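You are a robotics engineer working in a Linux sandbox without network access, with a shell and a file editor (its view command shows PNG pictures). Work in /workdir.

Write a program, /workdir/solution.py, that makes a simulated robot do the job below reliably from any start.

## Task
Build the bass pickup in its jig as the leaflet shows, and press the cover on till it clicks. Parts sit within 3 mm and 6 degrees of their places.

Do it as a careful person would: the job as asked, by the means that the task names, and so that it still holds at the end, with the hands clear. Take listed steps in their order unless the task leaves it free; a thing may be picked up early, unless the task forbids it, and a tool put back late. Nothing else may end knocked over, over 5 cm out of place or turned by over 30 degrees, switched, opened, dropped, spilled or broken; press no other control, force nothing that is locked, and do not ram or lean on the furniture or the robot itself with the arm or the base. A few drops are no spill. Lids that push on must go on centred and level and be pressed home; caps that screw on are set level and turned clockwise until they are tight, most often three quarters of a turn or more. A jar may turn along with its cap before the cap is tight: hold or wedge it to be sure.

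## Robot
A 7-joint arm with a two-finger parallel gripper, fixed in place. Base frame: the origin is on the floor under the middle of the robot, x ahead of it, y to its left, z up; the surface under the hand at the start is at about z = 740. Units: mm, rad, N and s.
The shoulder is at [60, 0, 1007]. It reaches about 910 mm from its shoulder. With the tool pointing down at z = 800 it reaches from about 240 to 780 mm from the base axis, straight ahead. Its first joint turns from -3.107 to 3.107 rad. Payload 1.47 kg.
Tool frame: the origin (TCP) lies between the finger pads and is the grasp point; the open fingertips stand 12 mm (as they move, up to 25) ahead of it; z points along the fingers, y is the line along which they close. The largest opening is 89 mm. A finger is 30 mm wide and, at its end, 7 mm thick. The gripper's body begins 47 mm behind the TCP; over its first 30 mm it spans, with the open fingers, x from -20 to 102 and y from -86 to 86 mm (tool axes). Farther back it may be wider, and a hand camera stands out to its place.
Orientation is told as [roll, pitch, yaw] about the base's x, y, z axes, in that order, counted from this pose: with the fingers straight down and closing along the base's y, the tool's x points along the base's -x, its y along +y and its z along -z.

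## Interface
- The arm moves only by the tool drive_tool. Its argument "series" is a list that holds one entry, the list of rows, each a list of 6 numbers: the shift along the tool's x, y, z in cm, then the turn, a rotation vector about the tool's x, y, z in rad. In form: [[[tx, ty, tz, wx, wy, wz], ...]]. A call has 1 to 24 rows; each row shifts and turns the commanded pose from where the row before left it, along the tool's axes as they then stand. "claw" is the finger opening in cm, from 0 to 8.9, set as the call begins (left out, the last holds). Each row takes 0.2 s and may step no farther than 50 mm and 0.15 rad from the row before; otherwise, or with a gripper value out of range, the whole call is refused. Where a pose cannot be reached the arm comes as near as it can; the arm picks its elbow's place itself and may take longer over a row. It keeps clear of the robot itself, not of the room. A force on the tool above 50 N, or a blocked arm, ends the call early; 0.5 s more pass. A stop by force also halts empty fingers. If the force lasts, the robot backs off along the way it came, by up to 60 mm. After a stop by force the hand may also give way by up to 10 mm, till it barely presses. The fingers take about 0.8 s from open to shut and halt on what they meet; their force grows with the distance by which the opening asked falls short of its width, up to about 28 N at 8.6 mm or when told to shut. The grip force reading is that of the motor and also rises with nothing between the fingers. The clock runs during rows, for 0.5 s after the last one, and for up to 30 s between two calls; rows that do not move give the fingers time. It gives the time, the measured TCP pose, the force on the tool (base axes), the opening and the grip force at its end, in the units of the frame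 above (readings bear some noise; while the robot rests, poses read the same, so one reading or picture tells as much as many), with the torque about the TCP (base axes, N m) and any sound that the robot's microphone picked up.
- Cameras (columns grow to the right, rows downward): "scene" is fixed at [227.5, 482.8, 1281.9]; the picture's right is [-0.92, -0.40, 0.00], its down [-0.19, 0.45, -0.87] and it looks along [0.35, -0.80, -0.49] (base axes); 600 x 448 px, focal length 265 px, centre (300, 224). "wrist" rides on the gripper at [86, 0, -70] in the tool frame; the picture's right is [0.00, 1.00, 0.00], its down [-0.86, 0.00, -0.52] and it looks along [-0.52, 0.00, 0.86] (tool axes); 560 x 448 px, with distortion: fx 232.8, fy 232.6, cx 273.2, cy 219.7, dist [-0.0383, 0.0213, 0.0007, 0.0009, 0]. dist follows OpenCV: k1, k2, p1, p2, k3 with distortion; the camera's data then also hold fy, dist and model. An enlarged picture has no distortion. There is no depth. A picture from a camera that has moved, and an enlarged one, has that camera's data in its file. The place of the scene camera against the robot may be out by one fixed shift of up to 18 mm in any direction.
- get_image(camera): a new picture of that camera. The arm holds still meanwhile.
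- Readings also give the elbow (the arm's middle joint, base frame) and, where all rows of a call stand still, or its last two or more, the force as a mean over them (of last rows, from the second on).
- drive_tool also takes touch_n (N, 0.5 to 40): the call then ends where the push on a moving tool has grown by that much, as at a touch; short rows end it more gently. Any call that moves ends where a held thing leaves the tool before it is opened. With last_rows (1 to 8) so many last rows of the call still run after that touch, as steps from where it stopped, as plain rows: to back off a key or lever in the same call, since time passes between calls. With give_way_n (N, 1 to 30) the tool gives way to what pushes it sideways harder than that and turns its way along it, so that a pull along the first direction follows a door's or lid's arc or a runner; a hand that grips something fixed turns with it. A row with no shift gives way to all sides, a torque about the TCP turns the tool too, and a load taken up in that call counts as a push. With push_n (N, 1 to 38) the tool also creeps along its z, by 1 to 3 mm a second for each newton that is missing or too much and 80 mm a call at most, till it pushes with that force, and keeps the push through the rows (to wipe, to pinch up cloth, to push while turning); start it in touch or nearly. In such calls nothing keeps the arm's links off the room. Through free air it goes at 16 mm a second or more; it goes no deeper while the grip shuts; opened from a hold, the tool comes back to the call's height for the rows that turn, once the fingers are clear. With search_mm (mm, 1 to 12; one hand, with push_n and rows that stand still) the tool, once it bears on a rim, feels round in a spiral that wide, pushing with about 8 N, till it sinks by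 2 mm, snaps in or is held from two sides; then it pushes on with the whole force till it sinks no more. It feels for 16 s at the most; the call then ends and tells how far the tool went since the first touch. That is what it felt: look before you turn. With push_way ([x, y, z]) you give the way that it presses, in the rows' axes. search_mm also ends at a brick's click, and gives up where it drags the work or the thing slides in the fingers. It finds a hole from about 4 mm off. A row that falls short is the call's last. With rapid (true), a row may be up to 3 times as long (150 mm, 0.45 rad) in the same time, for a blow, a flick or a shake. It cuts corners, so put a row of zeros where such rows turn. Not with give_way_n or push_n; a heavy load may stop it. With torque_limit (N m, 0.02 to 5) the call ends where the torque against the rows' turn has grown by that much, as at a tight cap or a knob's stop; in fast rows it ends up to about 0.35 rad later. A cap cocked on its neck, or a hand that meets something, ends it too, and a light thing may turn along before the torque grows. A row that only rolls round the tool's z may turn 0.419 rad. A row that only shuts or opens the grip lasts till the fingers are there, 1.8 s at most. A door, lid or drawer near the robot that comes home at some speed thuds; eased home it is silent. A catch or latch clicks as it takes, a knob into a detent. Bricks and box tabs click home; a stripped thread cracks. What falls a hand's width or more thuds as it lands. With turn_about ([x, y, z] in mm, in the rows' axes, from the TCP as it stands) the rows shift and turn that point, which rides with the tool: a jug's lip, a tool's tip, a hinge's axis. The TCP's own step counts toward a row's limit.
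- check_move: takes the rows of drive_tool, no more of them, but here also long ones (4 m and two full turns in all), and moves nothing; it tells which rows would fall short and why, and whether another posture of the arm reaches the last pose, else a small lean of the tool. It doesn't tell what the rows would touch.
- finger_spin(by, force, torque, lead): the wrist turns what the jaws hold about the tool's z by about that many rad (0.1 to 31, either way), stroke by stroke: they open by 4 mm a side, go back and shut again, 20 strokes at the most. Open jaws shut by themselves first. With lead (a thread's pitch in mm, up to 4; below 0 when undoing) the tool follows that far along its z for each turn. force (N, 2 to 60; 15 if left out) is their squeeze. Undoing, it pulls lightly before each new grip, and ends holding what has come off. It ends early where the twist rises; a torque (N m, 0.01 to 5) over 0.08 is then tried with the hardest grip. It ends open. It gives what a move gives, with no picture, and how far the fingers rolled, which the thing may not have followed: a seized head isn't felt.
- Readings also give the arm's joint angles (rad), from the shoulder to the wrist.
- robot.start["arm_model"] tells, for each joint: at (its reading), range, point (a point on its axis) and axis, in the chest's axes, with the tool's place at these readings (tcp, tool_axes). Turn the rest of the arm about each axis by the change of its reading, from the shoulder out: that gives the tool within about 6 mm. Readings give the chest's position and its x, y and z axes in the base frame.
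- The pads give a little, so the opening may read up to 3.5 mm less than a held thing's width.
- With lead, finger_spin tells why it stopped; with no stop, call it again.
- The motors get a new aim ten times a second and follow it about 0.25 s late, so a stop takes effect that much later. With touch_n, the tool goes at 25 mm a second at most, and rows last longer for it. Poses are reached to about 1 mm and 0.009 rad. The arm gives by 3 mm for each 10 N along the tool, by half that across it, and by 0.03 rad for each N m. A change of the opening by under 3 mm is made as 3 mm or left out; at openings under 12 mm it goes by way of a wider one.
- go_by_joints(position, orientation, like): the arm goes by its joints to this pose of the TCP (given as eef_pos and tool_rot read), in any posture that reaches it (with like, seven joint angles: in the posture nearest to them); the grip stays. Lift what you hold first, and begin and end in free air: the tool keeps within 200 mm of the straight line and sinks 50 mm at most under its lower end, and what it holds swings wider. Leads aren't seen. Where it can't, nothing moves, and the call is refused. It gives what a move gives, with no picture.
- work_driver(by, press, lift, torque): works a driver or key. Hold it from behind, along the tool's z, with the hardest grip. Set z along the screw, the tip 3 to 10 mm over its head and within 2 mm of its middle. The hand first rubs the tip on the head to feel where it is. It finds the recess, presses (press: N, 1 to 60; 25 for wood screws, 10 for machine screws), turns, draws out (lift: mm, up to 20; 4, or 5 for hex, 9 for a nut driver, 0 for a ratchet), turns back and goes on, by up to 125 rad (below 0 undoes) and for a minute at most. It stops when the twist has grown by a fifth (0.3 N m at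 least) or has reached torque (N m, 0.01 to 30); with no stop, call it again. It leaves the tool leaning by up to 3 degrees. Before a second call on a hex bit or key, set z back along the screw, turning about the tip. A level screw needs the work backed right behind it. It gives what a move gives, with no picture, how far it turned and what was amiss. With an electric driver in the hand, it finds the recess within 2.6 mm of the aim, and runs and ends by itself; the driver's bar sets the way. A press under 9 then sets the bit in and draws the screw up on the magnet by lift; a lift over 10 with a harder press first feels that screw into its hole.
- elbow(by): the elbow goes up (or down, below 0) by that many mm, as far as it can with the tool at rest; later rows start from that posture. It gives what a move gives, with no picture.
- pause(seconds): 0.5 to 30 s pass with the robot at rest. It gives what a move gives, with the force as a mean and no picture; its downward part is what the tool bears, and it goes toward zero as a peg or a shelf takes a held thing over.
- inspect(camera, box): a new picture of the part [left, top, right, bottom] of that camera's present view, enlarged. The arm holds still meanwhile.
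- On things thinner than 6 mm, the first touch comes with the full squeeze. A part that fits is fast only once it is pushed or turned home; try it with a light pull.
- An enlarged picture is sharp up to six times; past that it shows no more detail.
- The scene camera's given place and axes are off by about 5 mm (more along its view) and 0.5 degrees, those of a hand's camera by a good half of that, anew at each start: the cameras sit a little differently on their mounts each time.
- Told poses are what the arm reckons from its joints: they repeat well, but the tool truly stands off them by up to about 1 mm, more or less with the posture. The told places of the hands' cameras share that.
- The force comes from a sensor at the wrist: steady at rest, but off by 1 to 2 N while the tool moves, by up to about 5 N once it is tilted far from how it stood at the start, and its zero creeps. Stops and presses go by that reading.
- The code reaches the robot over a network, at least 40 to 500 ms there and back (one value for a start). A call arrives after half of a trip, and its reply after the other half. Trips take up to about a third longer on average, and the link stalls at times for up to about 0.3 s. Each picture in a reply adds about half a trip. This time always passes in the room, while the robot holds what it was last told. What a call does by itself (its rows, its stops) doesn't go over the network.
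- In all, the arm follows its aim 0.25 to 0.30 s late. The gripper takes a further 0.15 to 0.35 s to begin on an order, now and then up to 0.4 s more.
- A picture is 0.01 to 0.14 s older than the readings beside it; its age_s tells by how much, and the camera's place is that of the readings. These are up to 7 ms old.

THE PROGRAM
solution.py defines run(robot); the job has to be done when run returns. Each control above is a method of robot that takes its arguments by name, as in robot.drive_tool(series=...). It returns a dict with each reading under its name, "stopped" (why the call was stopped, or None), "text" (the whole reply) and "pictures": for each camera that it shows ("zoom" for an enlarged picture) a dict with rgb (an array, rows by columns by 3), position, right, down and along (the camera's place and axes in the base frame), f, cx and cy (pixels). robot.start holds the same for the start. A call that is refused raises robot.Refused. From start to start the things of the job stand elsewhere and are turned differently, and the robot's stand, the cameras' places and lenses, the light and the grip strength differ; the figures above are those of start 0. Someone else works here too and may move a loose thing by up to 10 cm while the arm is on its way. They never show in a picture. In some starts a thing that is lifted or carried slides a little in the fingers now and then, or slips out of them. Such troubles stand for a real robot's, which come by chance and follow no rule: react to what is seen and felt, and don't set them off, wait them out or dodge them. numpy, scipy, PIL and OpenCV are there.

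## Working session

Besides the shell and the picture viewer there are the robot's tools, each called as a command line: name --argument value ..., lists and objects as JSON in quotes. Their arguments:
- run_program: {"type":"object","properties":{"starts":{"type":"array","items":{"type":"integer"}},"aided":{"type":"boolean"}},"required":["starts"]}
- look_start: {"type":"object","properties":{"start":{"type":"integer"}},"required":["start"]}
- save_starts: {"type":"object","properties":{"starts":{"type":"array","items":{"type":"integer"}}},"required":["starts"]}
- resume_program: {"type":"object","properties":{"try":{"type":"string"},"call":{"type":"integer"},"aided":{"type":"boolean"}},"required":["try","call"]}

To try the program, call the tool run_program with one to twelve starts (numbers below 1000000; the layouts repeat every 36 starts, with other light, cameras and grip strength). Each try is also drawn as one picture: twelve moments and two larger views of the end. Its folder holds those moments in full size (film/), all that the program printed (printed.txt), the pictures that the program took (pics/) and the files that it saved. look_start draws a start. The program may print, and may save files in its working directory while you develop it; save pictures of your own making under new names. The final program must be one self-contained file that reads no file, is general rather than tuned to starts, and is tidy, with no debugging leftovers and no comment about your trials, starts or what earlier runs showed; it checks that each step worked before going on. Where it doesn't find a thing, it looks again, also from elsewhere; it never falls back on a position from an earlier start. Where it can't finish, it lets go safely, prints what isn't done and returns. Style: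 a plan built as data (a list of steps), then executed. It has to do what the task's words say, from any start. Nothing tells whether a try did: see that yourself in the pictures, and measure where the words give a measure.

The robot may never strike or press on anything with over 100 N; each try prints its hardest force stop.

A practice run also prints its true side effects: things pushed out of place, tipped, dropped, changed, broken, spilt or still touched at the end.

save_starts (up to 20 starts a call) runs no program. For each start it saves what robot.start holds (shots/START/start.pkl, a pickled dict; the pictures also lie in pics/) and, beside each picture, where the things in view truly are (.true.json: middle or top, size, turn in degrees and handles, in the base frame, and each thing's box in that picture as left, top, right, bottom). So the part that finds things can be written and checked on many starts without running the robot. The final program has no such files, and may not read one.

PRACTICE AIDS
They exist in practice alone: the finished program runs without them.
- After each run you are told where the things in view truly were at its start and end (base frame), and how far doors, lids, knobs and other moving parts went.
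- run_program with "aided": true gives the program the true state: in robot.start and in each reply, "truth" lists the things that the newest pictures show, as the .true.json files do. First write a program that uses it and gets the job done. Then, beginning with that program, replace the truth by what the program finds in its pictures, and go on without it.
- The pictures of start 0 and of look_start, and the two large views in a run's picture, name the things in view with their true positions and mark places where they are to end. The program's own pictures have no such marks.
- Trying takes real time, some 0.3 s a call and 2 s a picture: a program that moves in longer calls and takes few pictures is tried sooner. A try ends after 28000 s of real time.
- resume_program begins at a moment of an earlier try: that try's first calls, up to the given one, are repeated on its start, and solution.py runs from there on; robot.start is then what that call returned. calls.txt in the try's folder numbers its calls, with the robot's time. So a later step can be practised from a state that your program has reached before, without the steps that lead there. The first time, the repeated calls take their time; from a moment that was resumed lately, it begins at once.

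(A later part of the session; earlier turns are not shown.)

```bash
cd /workdir; ls -R runs/003_start0; cat runs/003_start0/calls.txt; cat runs/003_start0/pics/*zoom*.json; python3 -c "
from PIL import Image; import glob
for f in sorted(glob.glob('runs/003_start0/pics/*.png')): print(f,Image.open(f).size)"
```

```text
runs/003_start0:
calls.txt
film
film.png
pics
printed.txt
solution.py

runs/003_start0/film:
00_0s.png
01_0s.png
02_0s.png
03_6s.png
04_6s.png
05_6s.png
06_6s.png
07_6s.png
08_6s.png
09_7s.png
10_7s.png
11_7s.png

runs/003_start0/pics:
000_scene.json
000_scene.png
000_wrist.json
000_wrist.png
001_zoom.json
001_zoom.png
003_wrist.json
003_wrist.png
004_zoom.json
004_zoom.png
006_wrist.json
006_wrist.png
007_zoom.json
007_zoom.png
010_wrist.json
010_wrist.png
011_zoom.json
011_zoom.png
1 0.1 s inspect
2 2.9 s drive_tool
3 3.0 s get_image
4 3.1 s inspect
5 4.5 s drive_tool
6 4.6 s get_image
7 4.7 s inspect
8 6.4 s drive_tool
9 6.5 s get_image
10 6.6 s inspect
{"position": [227.5, 482.8, 1281.9], "right": [-0.9173, -0.3981, 0.0], "down": [-0.1948, 0.4489, -0.8721], "along": [0.3472, -0.8, -0.4893], "f": 849.2, "cx": 620.0, "cy": 252.8, "age_s": 0.108}{"position": [514.6, -60.4, 995.4], "right": [0.0013, 1.0, 0.0008], "down": [0.6266, -0.0015, 0.7793], "along": [0.7793, -0.0005, -0.6266], "f": 363.6, "cx": 269.6, "cy": 190.5, "age_s": 0.128}{"position": [473.3, -100.8, 969.4], "right": [0.0024, 1.0, -0.0013], "down": [0.8567, -0.0015, 0.5157], "along": [0.5157, -0.0023, -0.8567], "f": 637.9, "cx": 289.4, "cy": 361.6, "age_s": 0.128}{"position": [313.2, -201.2, 919.1], "right": [0.0024, 1.0, 0.0003], "down": [0.8563, -0.0021, 0.5164], "along": [0.5164, -0.001, -0.8563], "f": 637.9, "cx": 289.4, "cy": 361.6, "age_s": 0.111}runs/003_start0/pics/000_scene.png (600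, 448)
runs/003_start0/pics/000_wrist.png (560, 448)
runs/003_start0/pics/001_zoom.png (600, 448)
runs/003_start0/pics/003_wrist.png (560, 448)
runs/003_start0/pics/004_zoom.png (560, 445)
runs/003_start0/pics/006_wrist.png (560, 448)
runs/003_start0/pics/007_zoom.png (560, 445)
runs/003_start0/pics/010_wrist.png (560, 448)
runs/003_start0/pics/011_zoom.png (560, 445)
```

View /workdir/runs/003_start0/film.png

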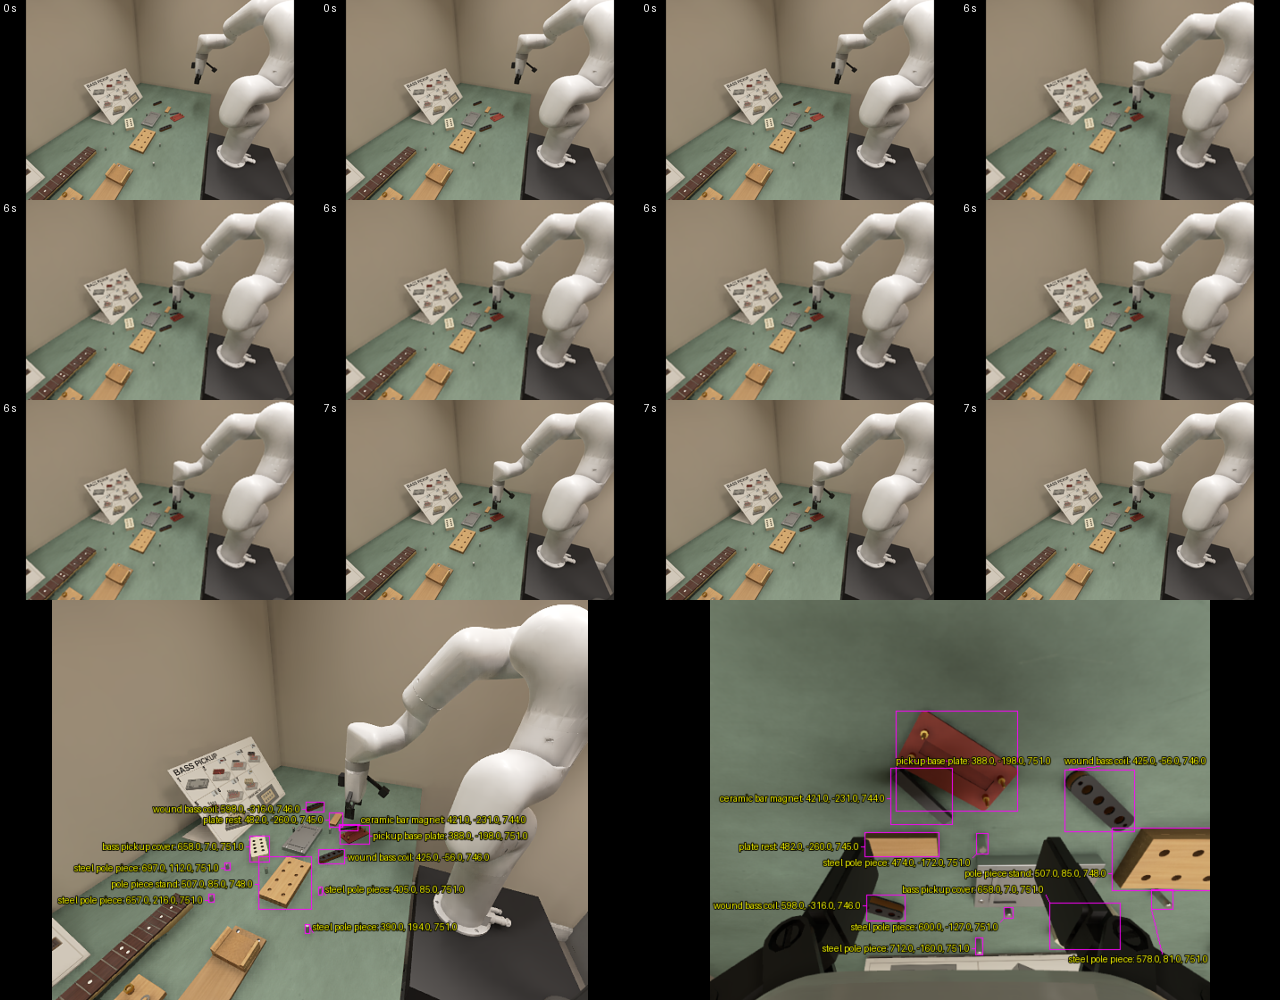

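View /workdir/runs/003_start0/pics/001_zoom.png

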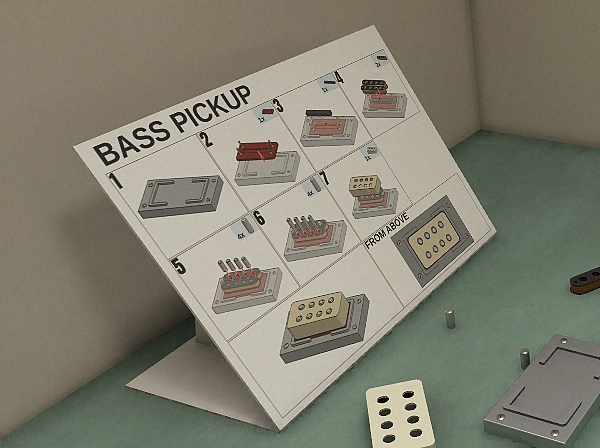

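View /workdir/runs/003_start0/pics/003_wrist.png

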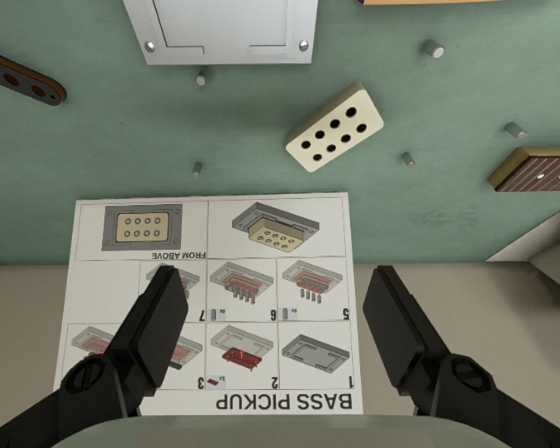

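View /workdir/runs/003_start0/pics/007_zoom.png

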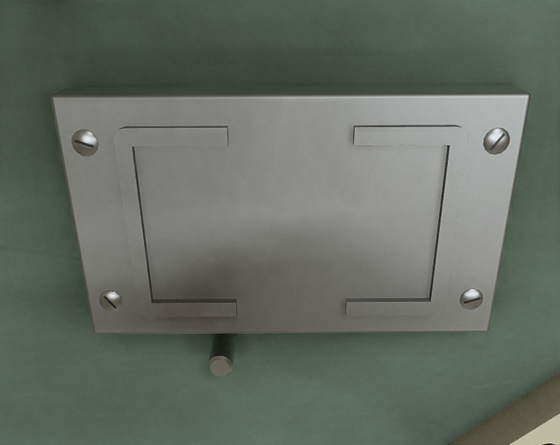

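View /workdir/runs/003_start0/pics/011_zoom.png

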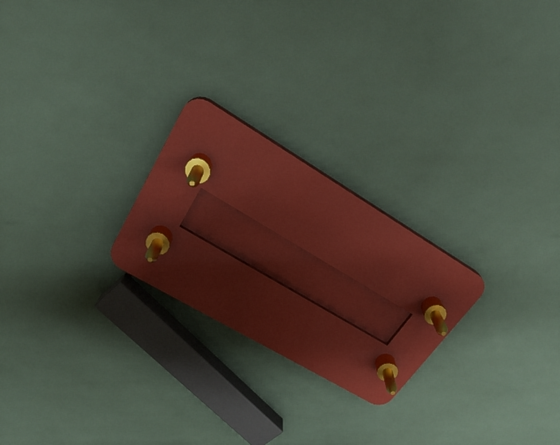

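```bash
cd /workdir; cat > base.py <<'EOF'
import numpy as np, cv2
from scipy.spatial.transform import Rotation as Rot
R0=np.diag([-1.,1,-1])
def rmat(rpy): return Rot.from_euler('xyz',rpy).as_matrix()@R0
class Arm:
    def __init__(s,robot):
        s.r=robot; s.p=np.array(robot.start['eef_pos']); s.R=rmat(robot.start['tool_rot'])
    def go(s,p,R,**kw):
        p=np.array(p,float)
        rv=Rot.from_matrix(s.R.T@R).as_rotvec()
        n=int(max(1,np.ceil(np.linalg.norm(p-s.p)/40),np.ceil(np.linalg.norm(rv)/0.14)))
        rows=[];Rc=s.R.copy()
        for i in range(n):
            rows.append(list(Rc.T@(p-s.p)/n/10)+list(rv/n)); Rc=Rc@Rot.from_rotvec(rv/n).as_matrix()
        for i in range(0,n,24):
            o=s.r.drive_tool(series=[rows[i:i+24]],**kw)
        s.p,s.R=p,R
        print(p,o['eef_pos'],o['tool_rot'],o['stopped'],o['time'],o['joint angles'])
        return o
def proj(c,P):
    d=np.array(P,float)-c['position']; z=d@c['along']
    return np.array([c['cx']+c['f']*(d@c['right'])/z,c['cy']+c['f']*(d@c['down'])/z])
def zoom(robot,c,P,w):
    u=proj(c,P); h=w*0.8
    l=np.clip(u[0]-w/2,0,560-w); t=np.clip(u[1]-h/2,0,448-h)
    return robot.inspect(camera='wrist',box=[int(l),int(t),int(l+w),int(t+h)])
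EOF
cat base.py > solution.py; cat >> solution.py <<'EOF'
def run(robot):
    a=Arm(robot)
    o=a.go([700,-130,1000],rmat([0,-0.35,0]))
    o=robot.get_image(camera='wrist')
    o=a.go([720,-130,1020],rmat([0,-0.2,0]))
    o=robot.get_image(camera='wrist')
    o=a.go([720,-130,1040],rmat([0,-0.6,0]))
    o=robot.get_image(camera='wrist')
    for t in (60,130,200):
        for l in (130,220,310):
            robot.inspect(camera='wrist',box=[l,t,l+110,t+88])
EOF
```

```text
(no output)
```

run_program --starts '[0]' --aided true

```text
start 0: the program ran to its end; ended at 7 s after 15 calls; force stops 0; side effects: none; picture: runs/004_start0/film.png
truly, at the start (base frame, mm): pickup base plate middle [388.0, -198.0, 751.0], turned -122.0 degrees; ceramic bar magnet middle [421.0, -231.0, 744.0], turned -140.0 degrees; wound bass coil middle [425.0, -56.0, 746.0], turned -128.0 degrees; wound bass coil middle [598.0, -316.0, 746.0], turned 61.0 degrees; steel pole piece middle [697.0, 112.0, 751.0], turned 9.0 degrees; steel pole piece middle [405.0, 85.0, 751.0], turned 141.0 degrees; steel pole piece middle [657.0, 216.0, 751.0], turned 141.0 degrees; steel pole piece middle [390.0, 194.0, 751.0], turned -43.0 degrees; steel pole piece middle [578.0, 81.0, 751.0], turned -173.0 degrees; steel pole piece middle [712.0, -160.0, 751.0], turned 8.0 degrees; steel pole piece middle [474.0, -172.0, 751.0], turned 83.0 degrees; bass pickup cover middle [658.0, 7.0, 751.0], turned 132.0 degrees; plate rest middle [482.0, -260.0, 745.0], turned -90.0 degrees
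truly, at the end (base frame, mm): pickup base plate middle [388.0, -198.0, 751.0], turned -122.0 degrees; ceramic bar magnet middle [421.0, -231.0, 744.0], turned -140.0 degrees; wound bass coil middle [425.0, -56.0, 746.0], turned -128.0 degrees; wound bass coil middle [598.0, -316.0, 746.0], turned 61.0 degrees; steel pole piece middle [697.0, 112.0, 751.0], turned 9.0 degrees; steel pole piece middle [405.0, 85.0, 751.0], turned 141.0 degrees; steel pole piece middle [657.0, 216.0, 751.0], turned 141.0 degrees; steel pole piece middle [390.0, 194.0, 751.0], turned -43.0 degrees; bass pickup cover middle [658.0, 7.0, 751.0], turned 132.0 degrees; pickup leaflet middle [864.0, -155.0, 873.0], turned -88.0 degrees; plate rest middle [482.0, -260.0, 745.0], turned -90.0 degrees; pole piece stand middle [507.0, 85.0, 748.0], turned -90.0 degrees
[ 700. -130. 1000.] [700.6, -129.7, 999.7] [0.002, -0.347, -0.004] None 3.0 [-0.44, 0.374, 0.264, 1.59, -0.03, 0.85, 2.95]
[ 720. -130. 1020.] [719.5, -130.6, 1019.4] [0.002, -0.201, 0.0] None 4.2 [-0.4, 0.569, 0.291, 1.189, -0.129, 1.208, 3.005]
[ 720. -130. 1040.] [719.6, -130.0, 1040.3] [-0.002, -0.597, 0.006] None 5.5 [-0.532, 0.288, 0.351, 1.726, 0.054, 0.562, 2.875]
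```

```bash
cd /workdir; cat > mont.py <<'EOF'
import sys,glob
from PIL import Image, ImageDraw
def mont(files,out,cols=3,rot=False,scale=1.0):
    ims=[Image.open(f).convert('RGB') for f in files]
    if rot: ims=[i.rotate(180) for i in ims]
    w=int(max(i.size[0] for i in ims)*scale);h=int(max(i.size[1] for i in ims)*scale)
    rows=(len(ims)+cols-1)//cols
    M=Image.new('RGB',(w*cols,h*rows))
    for i,im in enumerate(ims):
        if scale!=1: im=im.resize((int(im.size[0]*scale),int(im.size[1]*scale)),Image.LANCZOS)
        ImageDraw.Draw(im).text((3,3),'/'.join(files[i].split('/')[-3::2]),fill=(255,255,0))
        M.paste(im,((i%cols)*w,(i//cols)*h))
    M.save(out)
if __name__=='__main__':
    import argparse
    p=argparse.ArgumentParser();p.add_argument('files',nargs='+');p.add_argument('-o',default='tmp/m.png');p.add_argument('-c',type=int,default=3);p.add_argument('-r',action='store_true');p.add_argument('-s',type=float,default=1.0)
    a=p.parse_args();mont(a.files,a.o,a.c,a.r,a.s)
EOF
python3 mont.py -r $(ls -r runs/004_start0/pics/*zoom.png)
```

```text
(no output)
```

View /workdir/tmp/m.png

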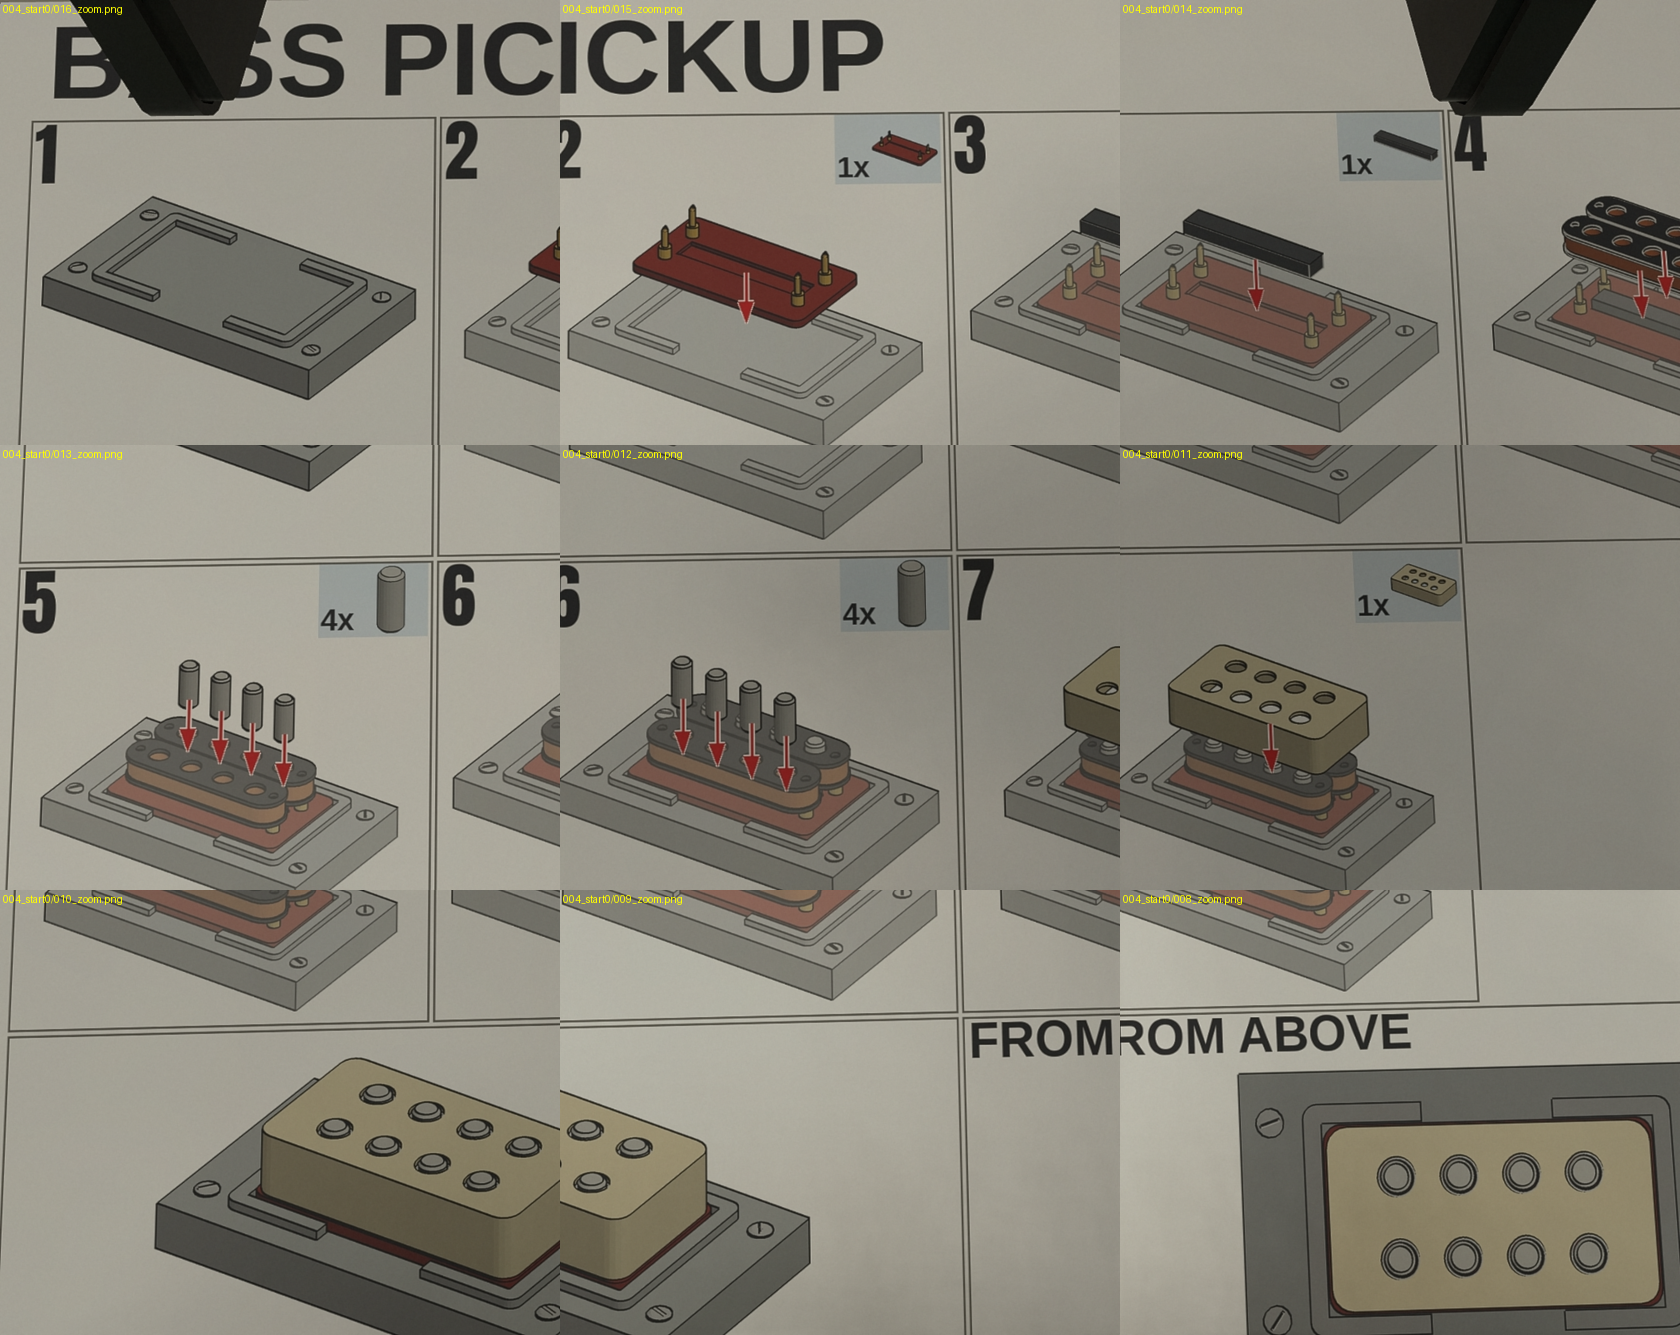

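```bash
cd /workdir; cat > layouts.py <<'EOF'
import json,pickle,numpy as np,cv2
def things(i):
    out=[]
    for cam in ('scene','wrist'):
        for t in json.load(open(f'shots/{i}/pics/000_{cam}.true.json'))['things']:
            if not any(t['name']==o['name'] and t['centre']==o['centre'] for o in out): out.append(t)
    return out
if __name__=='__main__':
  M=np.zeros((6*300,6*330,3),np.uint8)
  col={'pickup base plate':(0,0,255),'ceramic bar magnet':(160,160,160),'wound bass coil':(0,120,255),'steel pole piece':(255,255,255),'bass pickup cover':(180,255,255),'plate rest':(60,160,200),'pole piece stand':(60,160,200)}
  for i in range(36):
    T=things(i); s=pickle.load(open(f'shots/{i}/start.pkl','rb'))
    im=np.full((300,330,3),(40,60,40),np.uint8)
    f=lambda P:(int(165-(P[1]+50)*0.36),int(295-(P[0]-200)*0.42))
    for t in T:
        a=np.radians(t['yaw']);R=np.array([[np.cos(a),-np.sin(a)],[np.sin(a),np.cos(a)]])
        pts=np.array([f(np.array(t['centre'][:2])+R@(np.array(t['size'][:2])*k/2)) for k in ([1,1],[1,-1],[-1,-1],[-1,1])])
        cv2.polylines(im,[pts],True,col.get(t['name'],(255,0,255)),1)
    cv2.putText(im,str(i),(3,15),0,0.5,(255,255,0))
    M[(i//6)*300:(i//6)*300+298,(i%6)*330:(i%6)*330+328]=im[:298,:328]
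    P=np.array([t['centre'] for t in T if t['name'] in list(col)[:5]])
    print(i,'n poles',sum(t['name']=='steel pole piece' for t in T),'x',P[:,0].min(),P[:,0].max(),'y',P[:,1].min(),P[:,1].max(),'rmax',np.hypot(P[:,0],P[:,1]).max().round(),[(t['name'][:18],t['tilt'],t['centre'][2]) for t in T if t['tilt']],[t['centre'][:2] for t in T if t['name']=='plate rest'],[t['centre'][:2] for t in T if t['name']=='pole piece stand'],s['eef_pos'],s['joint angles'][6])
  cv2.imwrite('tmp/layouts.png',M)
EOF
python3 layouts.py
```

```text
0 n poles 7 x 388.0 712.0 y -316.0 216.0 rmax 730.0 [] [[482.0, -260.0]] [] [300.2, -353.2, 986.2] 2.171
1 n poles 7 x 340.0 713.0 y -220.0 231.0 rmax 718.0 [] [[482.0, -160.0]] [[507.0, 185.0]] [443.7, 207.5, 982.8] -2.627
2 n poles 8 x 383.0 767.0 y -273.0 132.0 rmax 810.0 [] [] [[557.0, 35.0]] [444.4, 127.4, 1031.4] -2.374
3 n poles 8 x 344.0 699.0 y -276.0 204.0 rmax 752.0 [] [[482.0, -210.0]] [] [443.3, -259.5, 1026.3] 2.545
4 n poles 8 x 324.0 722.0 y -271.0 288.0 rmax 729.0 [] [] [[507.0, 185.0]] [452.2, 203.5, 1082.3] -2.655
5 n poles 8 x 386.0 742.0 y -235.0 286.0 rmax 744.0 [] [[532.0, -160.0]] [[557.0, 185.0]] [453.0, 96.6, 1064.5] -2.4
6 n poles 8 x 314.0 715.0 y -291.0 169.0 rmax 731.0 [] [[482.0, -210.0]] [] [288.0, -243.3, 1013.1] 2.32
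7 n poles 7 x 459.0 782.0 y -410.0 45.0 rmax 834.0 [] [] [[557.0, 35.0]] [468.6, 201.8, 1009.4] -2.683
8 n poles 8 x 333.0 685.0 y -322.0 227.0 rmax 723.0 [] [[482.0, -260.0]] [[507.0, 85.0]] [458.4, -66.3, 1017.4] 2.332
9 n poles 7 x 461.0 752.0 y -146.0 298.0 rmax 801.0 [('pickup base plate', 6, 756.0)] [[532.0, -110.0]] [[557.0, 235.0]] [460.1, -49.8, 1042.7] 2.391
10 n poles 7 x 474.0 775.0 y -270.0 227.0 rmax 794.0 [('pickup base plate', 5, 755.0)] [] [[607.0, 185.0]] [391.6, 246.9, 1044.9] -2.482
11 n poles 7 x 384.0 748.0 y -205.0 138.0 rmax 749.0 [] [[532.0, -210.0]] [[557.0, 135.0]] [483.8, -225.2, 986.3] 2.648
12 n poles 8 x 408.0 717.0 y -181.0 230.0 rmax 753.0 [('steel pole piece', 27, 752.0)] [[482.0, -160.0]] [[383.0, 71.0]] [470.6, -9.2, 1044.8] -2.611
13 n poles 8 x 355.0 723.0 y -268.0 278.0 rmax 771.0 [('pickup base plate', 7, 757.0)] [] [[507.0, 135.0]] [369.3, 132.0, 1085.9] -2.407
14 n poles 7 x 508.0 770.0 y -276.0 207.0 rmax 803.0 [('pickup base plate', 10, 760.0)] [] [[557.0, 85.0]] [456.0, 161.8, 983.7] -2.356
15 n poles 8 x 377.0 716.0 y -236.0 290.0 rmax 721.0 [] [] [[557.0, 185.0]] [402.7, 184.5, 1061.7] -2.423
16 n poles 7 x 473.0 795.0 y -301.0 133.0 rmax 817.0 [] [[582.0, -210.0]] [] [439.5, -251.0, 1013.0] 2.555
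17 n poles 7 x 409.0 758.0 y -293.0 228.0 rmax 765.0 [] [] [[557.0, 135.0]] [384.2, 371.3, 1072.3] -2.292
18 n poles 8 x 362.0 701.0 y -355.0 169.0 rmax 783.0 [] [[482.0, -310.0]] [[507.0, 35.0]] [466.7, -215.2, 1049.8] 2.655
19 n poles 8 x 364.0 717.0 y -280.0 150.0 rmax 724.0 [('steel pole piece', 90, 745.0)] [[532.0, -210.0]] [[557.0, 135.0]] [490.2, -211.2, 997.1] 2.684
20 n poles 8 x 359.0 741.0 y -387.0 151.0 rmax 788.0 [] [] [[507.0, 85.0]] [403.1, 227.7, 1068.1] -2.508
21 n poles 8 x 355.0 726.0 y -207.0 305.0 rmax 734.0 [('steel pole piece', 90, 745.0)] [[482.0, -160.0]] [[507.0, 185.0]] [461.3, 38.2, 1038.9] -2.475
22 n poles 7 x 463.0 768.0 y -297.0 220.0 rmax 797.0 [] [[582.0, -210.0]] [[607.0, 135.0]] [458.3, -68.3, 1001.7] 2.325
23 n poles 6 x 333.0 750.0 y -276.0 207.0 rmax 785.0 [] [[532.0, -260.0]] [] [252.7, -261.0, 981.9] 2.208
24 n poles 6 x 475.0 786.0 y -273.0 126.0 rmax 789.0 [('pickup base plate', 9, 756.0)] [[527.0, -289.0]] [] [271.4, -289.4, 991.9] 2.204
25 n poles 8 x 358.0 720.0 y -296.0 263.0 rmax 721.0 [('steel pole piece', 30, 752.0)] [[482.0, -210.0]] [[435.0, 119.0]] [387.6, -167.8, 1058.0] 2.637
26 n poles 8 x 403.0 727.0 y -228.0 262.0 rmax 728.0 [('steel pole piece', 90, 745.0)] [[482.0, -210.0]] [[507.0, 135.0]] [461.2, 39.5, 986.7] -2.45
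27 n poles 6 x 371.0 687.0 y -313.0 52.0 rmax 707.0 [('steel pole piece', 29, 752.0)] [[482.0, -260.0]] [[507.0, 85.0]] [497.8, -194.1, 992.2] 2.723
28 n poles 8 x 360.0 703.0 y -342.0 273.0 rmax 721.0 [] [[482.0, -210.0]] [[507.0, 135.0]] [456.3, -78.2, 1022.4] 2.328
29 n poles 7 x 453.0 782.0 y -320.0 254.0 rmax 817.0 [] [] [[607.0, 135.0]] [321.9, 154.8, 1000.6] -2.4
30 n poles 6 x 361.0 698.0 y -361.0 -6.0 rmax 704.0 [] [[482.0, -310.0]] [] [198.2, -297.1, 984.3] 2.004
31 n poles 8 x 388.0 842.0 y -236.0 353.0 rmax 842.0 [] [] [[607.0, 235.0]] [389.3, 311.4, 989.0] -2.386
32 n poles 8 x 410.0 781.0 y -293.0 238.0 rmax 781.0 [] [[582.0, -260.0]] [[607.0, 85.0]] [444.1, -130.9, 1016.6] 2.21
33 n poles 8 x 415.0 777.0 y -347.0 217.0 rmax 786.0 [] [[582.0, -260.0]] [[607.0, 85.0]] [482.5, -202.7, 1051.7] 2.695
34 n poles 7 x 413.0 815.0 y -217.0 394.0 rmax 815.0 [] [[582.0, -110.0]] [] [328.8, -240.8, 986.7] 2.402
35 n poles 6 x 436.0 823.0 y -166.0 271.0 rmax 840.0 [('pickup base plate', 15, 759.0)] [[608.0, -158.0]] [] [428.7, -318.2, 1016.7] 2.436
```

View /workdir/tmp/layouts.png

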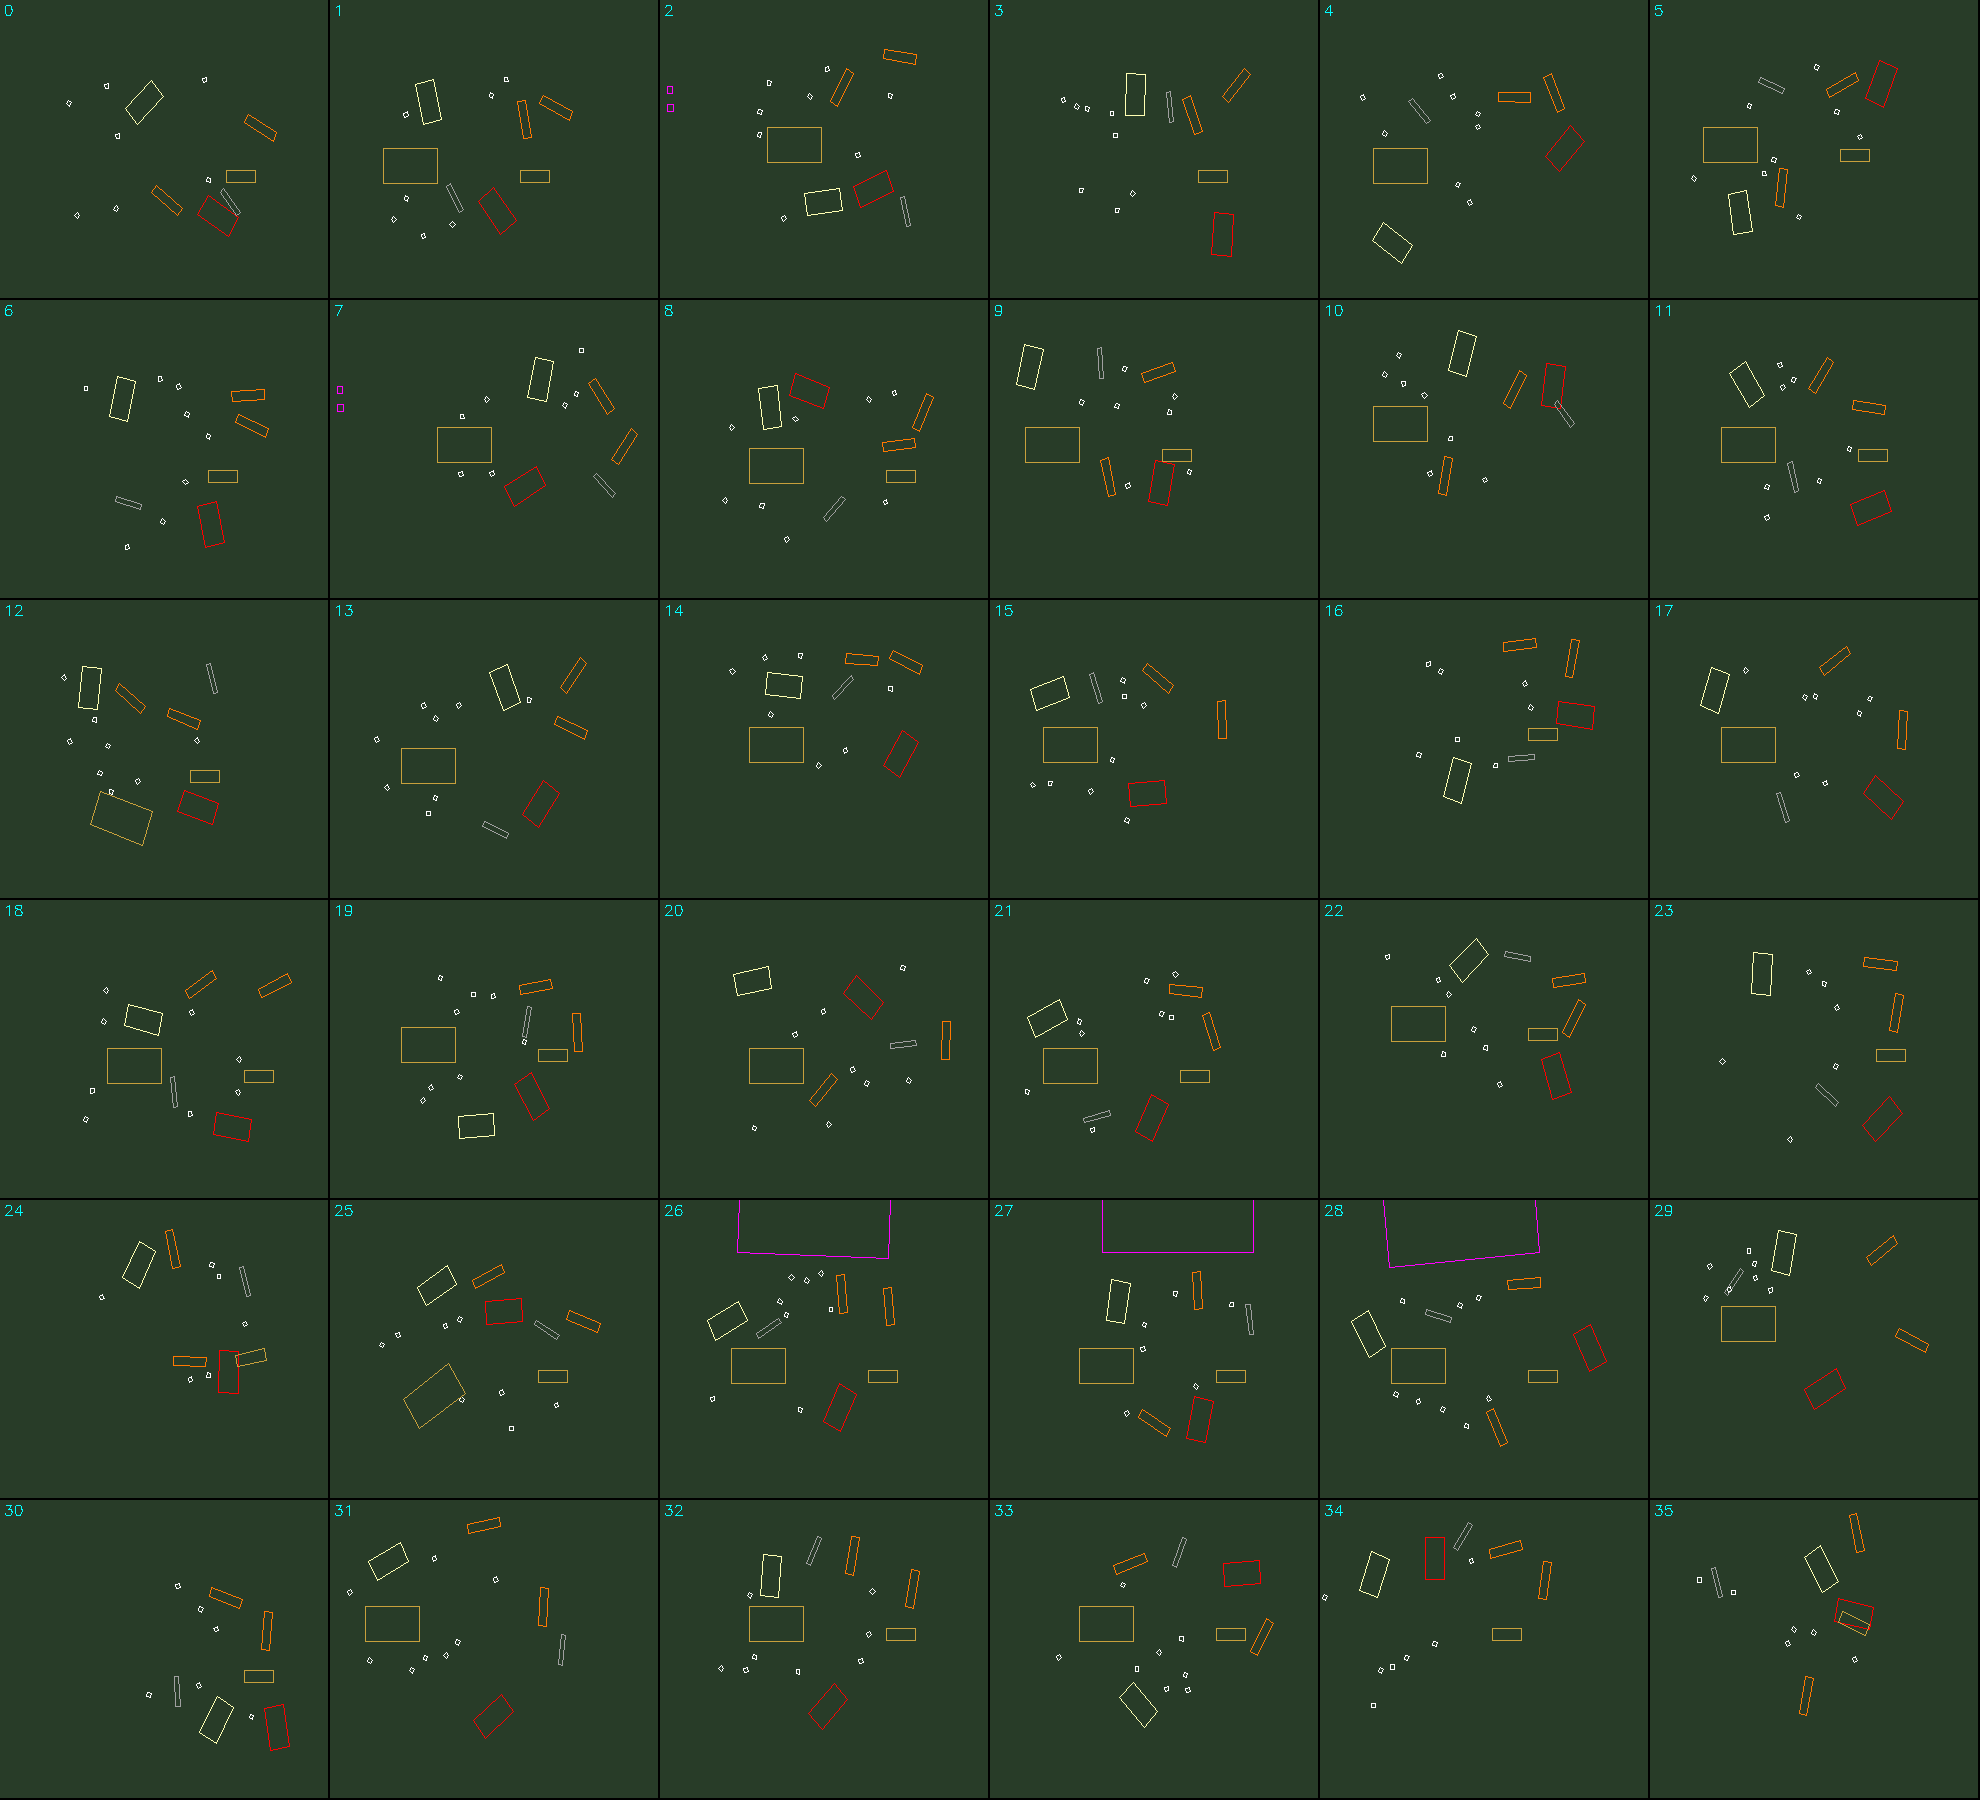

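```bash
cd /workdir; python3 -c "
import pickle,numpy as np
from layouts import things
for i in range(36):
    s=pickle.load(open(f'shots/{i}/start.pkl','rb'))
    w=s['pictures']['wrist']
    far=[(t['name'].split()[-1],t['centre'][:2],t['yaw'],round(np.hypot(t['centre'][0]-60,t['centre'][1]))) for t in things(i) if np.hypot(t['centre'][0]-60,t['centre'][1])>715 and t['name'].split()[-1] not in('washer','nut')]
    print(i,s['chest position'],s['arm_model']['point'][0],w['f'],w['cx'],w['cy'],w['dist'][:2],far)
"
python3 -c "
from PIL import Image
import pickle
ims=[Image.fromarray(pickle.load(open(f'shots/{i}/start.pkl','rb'))['pictures']['wrist']['rgb']) for i in [9,10,12,13,14,19,21,24,25,26,27,35]]
w,h=ims[0].size
M=Image.new('RGB',(w*4,h*3))
for i,im in enumerate(ims): M.paste(im,((i%4)*w,(i//4)*h))
M.save(f'tmp/m.png')
"
```

```text
0 [0.0, 0.1, 1007.1] [60.0, 0.0, 0.0] 232.8 273.2 219.7 [-0.0383  0.0213] []
1 [0.0, -0.1, 1006.9] [60.0, 0.0, 0.0] 232.8 273.2 219.7 [-0.0383  0.0213] []
2 [0.0, -0.1, 1006.9] [60.0, 0.0, 0.0] 232.8 273.2 219.7 [-0.0383  0.0213] [('coil', [767.0, -259.0], -98.0, 753)]
3 [0.2, 0.1, 1006.9] [60.0, 0.0, 0.0] 232.8 273.2 219.7 [-0.0383  0.0213] []
4 [0.0, 0.1, 1006.9] [60.0, 0.0, 0.0] 232.8 273.2 219.7 [-0.0383  0.0213] []
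5 [0.2, 0.0, 1007.0] [60.0, 0.0, 0.0] 232.8 273.2 219.7 [-0.0383  0.0213] []
6 [-0.0, -0.1, 1007.0] [60.0, 0.0, 0.0] 232.8 273.2 219.7 [-0.0383  0.0213] []
7 [-0.0, -0.1, 1007.0] [60.0, 0.0, 0.0] 232.8 273.2 219.7 [-0.0383  0.0213] [('piece', [782.0, -290.0], 179.0, 778)]
8 [0.1, -0.0, 1007.0] [60.0, 0.0, 0.0] 232.8 273.2 219.7 [-0.0383  0.0213] []
9 [-0.0, 0.1, 1007.0] [60.0, 0.0, 0.0] 232.8 273.2 219.7 [-0.0383  0.0213] [('cover', [743.0, 298.0], -14.0, 745)]
10 [0.2, 0.1, 1006.9] [60.0, 0.0, 0.0] 232.8 273.2 219.7 [-0.0383  0.0213] [('piece', [771.0, 188.0], -34.0, 735), ('cover', [775.0, 13.0], 164.0, 715)]
11 [0.0, 0.1, 1006.9] [60.0, 0.0, 0.0] 232.8 273.2 219.7 [-0.0383  0.0213] []
12 [-0.0, 0.2, 1006.9] [60.0, 0.0, 0.0] 232.8 273.2 219.7 [-0.0383  0.0213] []
13 [-0.0, 0.1, 1006.9] [60.0, 0.0, 0.0] 232.8 273.2 219.7 [-0.0383  0.0213] [('coil', [723.0, -268.0], -38.0, 715)]
14 [-0.1, 0.2, 1006.9] [60.0, 0.0, 0.0] 232.8 273.2 219.7 [-0.0383  0.0213] [('coil', [754.0, -276.0], -114.0, 747), ('coil', [760.0, -153.0], 86.0, 717)]
15 [-0.0, -0.0, 1007.0] [60.0, 0.0, 0.0] 232.8 273.2 219.7 [-0.0383  0.0213] []
16 [0.1, -0.0, 1006.9] [60.0, 0.0, 0.0] 232.8 273.2 219.7 [-0.0383  0.0213] [('coil', [795.0, -146.0], 96.0, 749), ('coil', [763.0, -292.0], 169.0, 761)]
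17 [-0.0, -0.1, 1007.0] [60.0, 0.0, 0.0] 232.8 273.2 219.7 [-0.0383  0.0213] []
18 [-0.1, 0.1, 1007.0] [60.0, 0.0, 0.0] 232.8 273.2 219.7 [-0.0383  0.0213] [('coil', [698.0, -355.0], 114.0, 730)]
19 [0.1, 0.1, 1007.0] [60.0, 0.0, 0.0] 232.8 273.2 219.7 [-0.0383  0.0213] []
20 [0.0, 0.0, 1007.0] [60.0, 0.0, 0.0] 232.8 273.2 219.7 [-0.0383  0.0213] [('piece', [741.0, -267.0], -12.0, 731)]
21 [-0.0, -0.1, 1007.1] [60.0, 0.0, 0.0] 232.8 273.2 219.7 [-0.0383  0.0213] []
22 [0.2, 0.0, 1006.9] [60.0, 0.0, 0.0] 232.8 273.2 219.7 [-0.0383  0.0213] [('magnet', [768.0, -141.0], -101.0, 722), ('piece', [766.0, 220.0], -76.0, 739)]
23 [-0.1, 0.1, 1006.9] [60.0, 0.0, 0.0] 232.8 273.2 219.7 [-0.0383  0.0213] [('coil', [750.0, -232.0], 84.0, 728)]
24 [-0.1, -0.0, 1006.9] [60.0, 0.0, 0.0] 232.8 273.2 219.7 [-0.0383  0.0213] [('coil', [786.0, -71.0], 13.0, 729)]
25 [-0.1, -0.2, 1007.1] [60.0, 0.0, 0.0] 232.8 273.2 219.7 [-0.0383  0.0213] []
26 [-0.2, 0.0, 1006.9] [60.0, 0.0, 0.0] 232.8 273.2 219.7 [-0.0383  0.0213] [('leaflet', [867.0, -20.0], -92.0, 807)]
27 [0.0, -0.1, 1007.0] [60.0, 0.0, 0.0] 232.8 273.2 219.7 [-0.0383  0.0213] [('leaflet', [873.0, -113.0], -90.0, 821)]
28 [0.0, 0.1, 1007.0] [60.0, 0.0, 0.0] 232.8 273.2 219.7 [-0.0383  0.0213] [('leaflet', [855.0, 15.0], -85.0, 795)]
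29 [-0.1, 0.1, 1007.1] [60.0, 0.0, 0.0] 232.8 273.2 219.7 [-0.0383  0.0213] [('coil', [782.0, -237.0], -55.0, 760), ('piece', [745.0, 241.0], -146.0, 726), ('piece', [781.0, 133.0], 90.0, 733), ('cover', [777.0, 36.0], -12.0, 718)]
30 [-0.0, -0.1, 1007.1] [60.0, 0.0, 0.0] 232.8 273.2 219.7 [-0.0383  0.0213] []
31 [-0.1, 0.1, 1007.1] [60.0, 0.0, 0.0] 232.8 273.2 219.7 [-0.0383  0.0213] [('coil', [842.0, -19.0], 100.0, 782), ('piece', [683.0, 353.0], 30.0, 716), ('cover', [756.0, 245.0], 117.0, 738)]
32 [0.1, -0.3, 1007.1] [60.0, 0.0, 0.0] 232.8 273.2 219.7 [-0.0383  0.0213] [('magnet', [781.0, -19.0], -25.0, 721), ('coil', [770.0, -126.0], 170.0, 721)]
33 [-0.1, 0.1, 1007.1] [60.0, 0.0, 0.0] 232.8 273.2 219.7 [-0.0383  0.0213] [('plate', [727.0, -291.0], 94.0, 728), ('magnet', [777.0, -118.0], 156.0, 727)]
34 [0.1, -0.0, 1006.9] [60.0, 0.0, 0.0] 232.8 273.2 219.7 [-0.0383  0.0213] [('magnet', [815.0, 11.0], -35.0, 755), ('coil', [785.0, -108.0], -77.0, 733), ('piece', [670.0, 394.0], -33.0, 726)]
35 [-0.2, -0.1, 1007.0] [60.0, 0.0, 0.0] 232.8 273.2 219.7 [-0.0383  0.0213] [('coil', [823.0, -166.0], 13.0, 781)]
```

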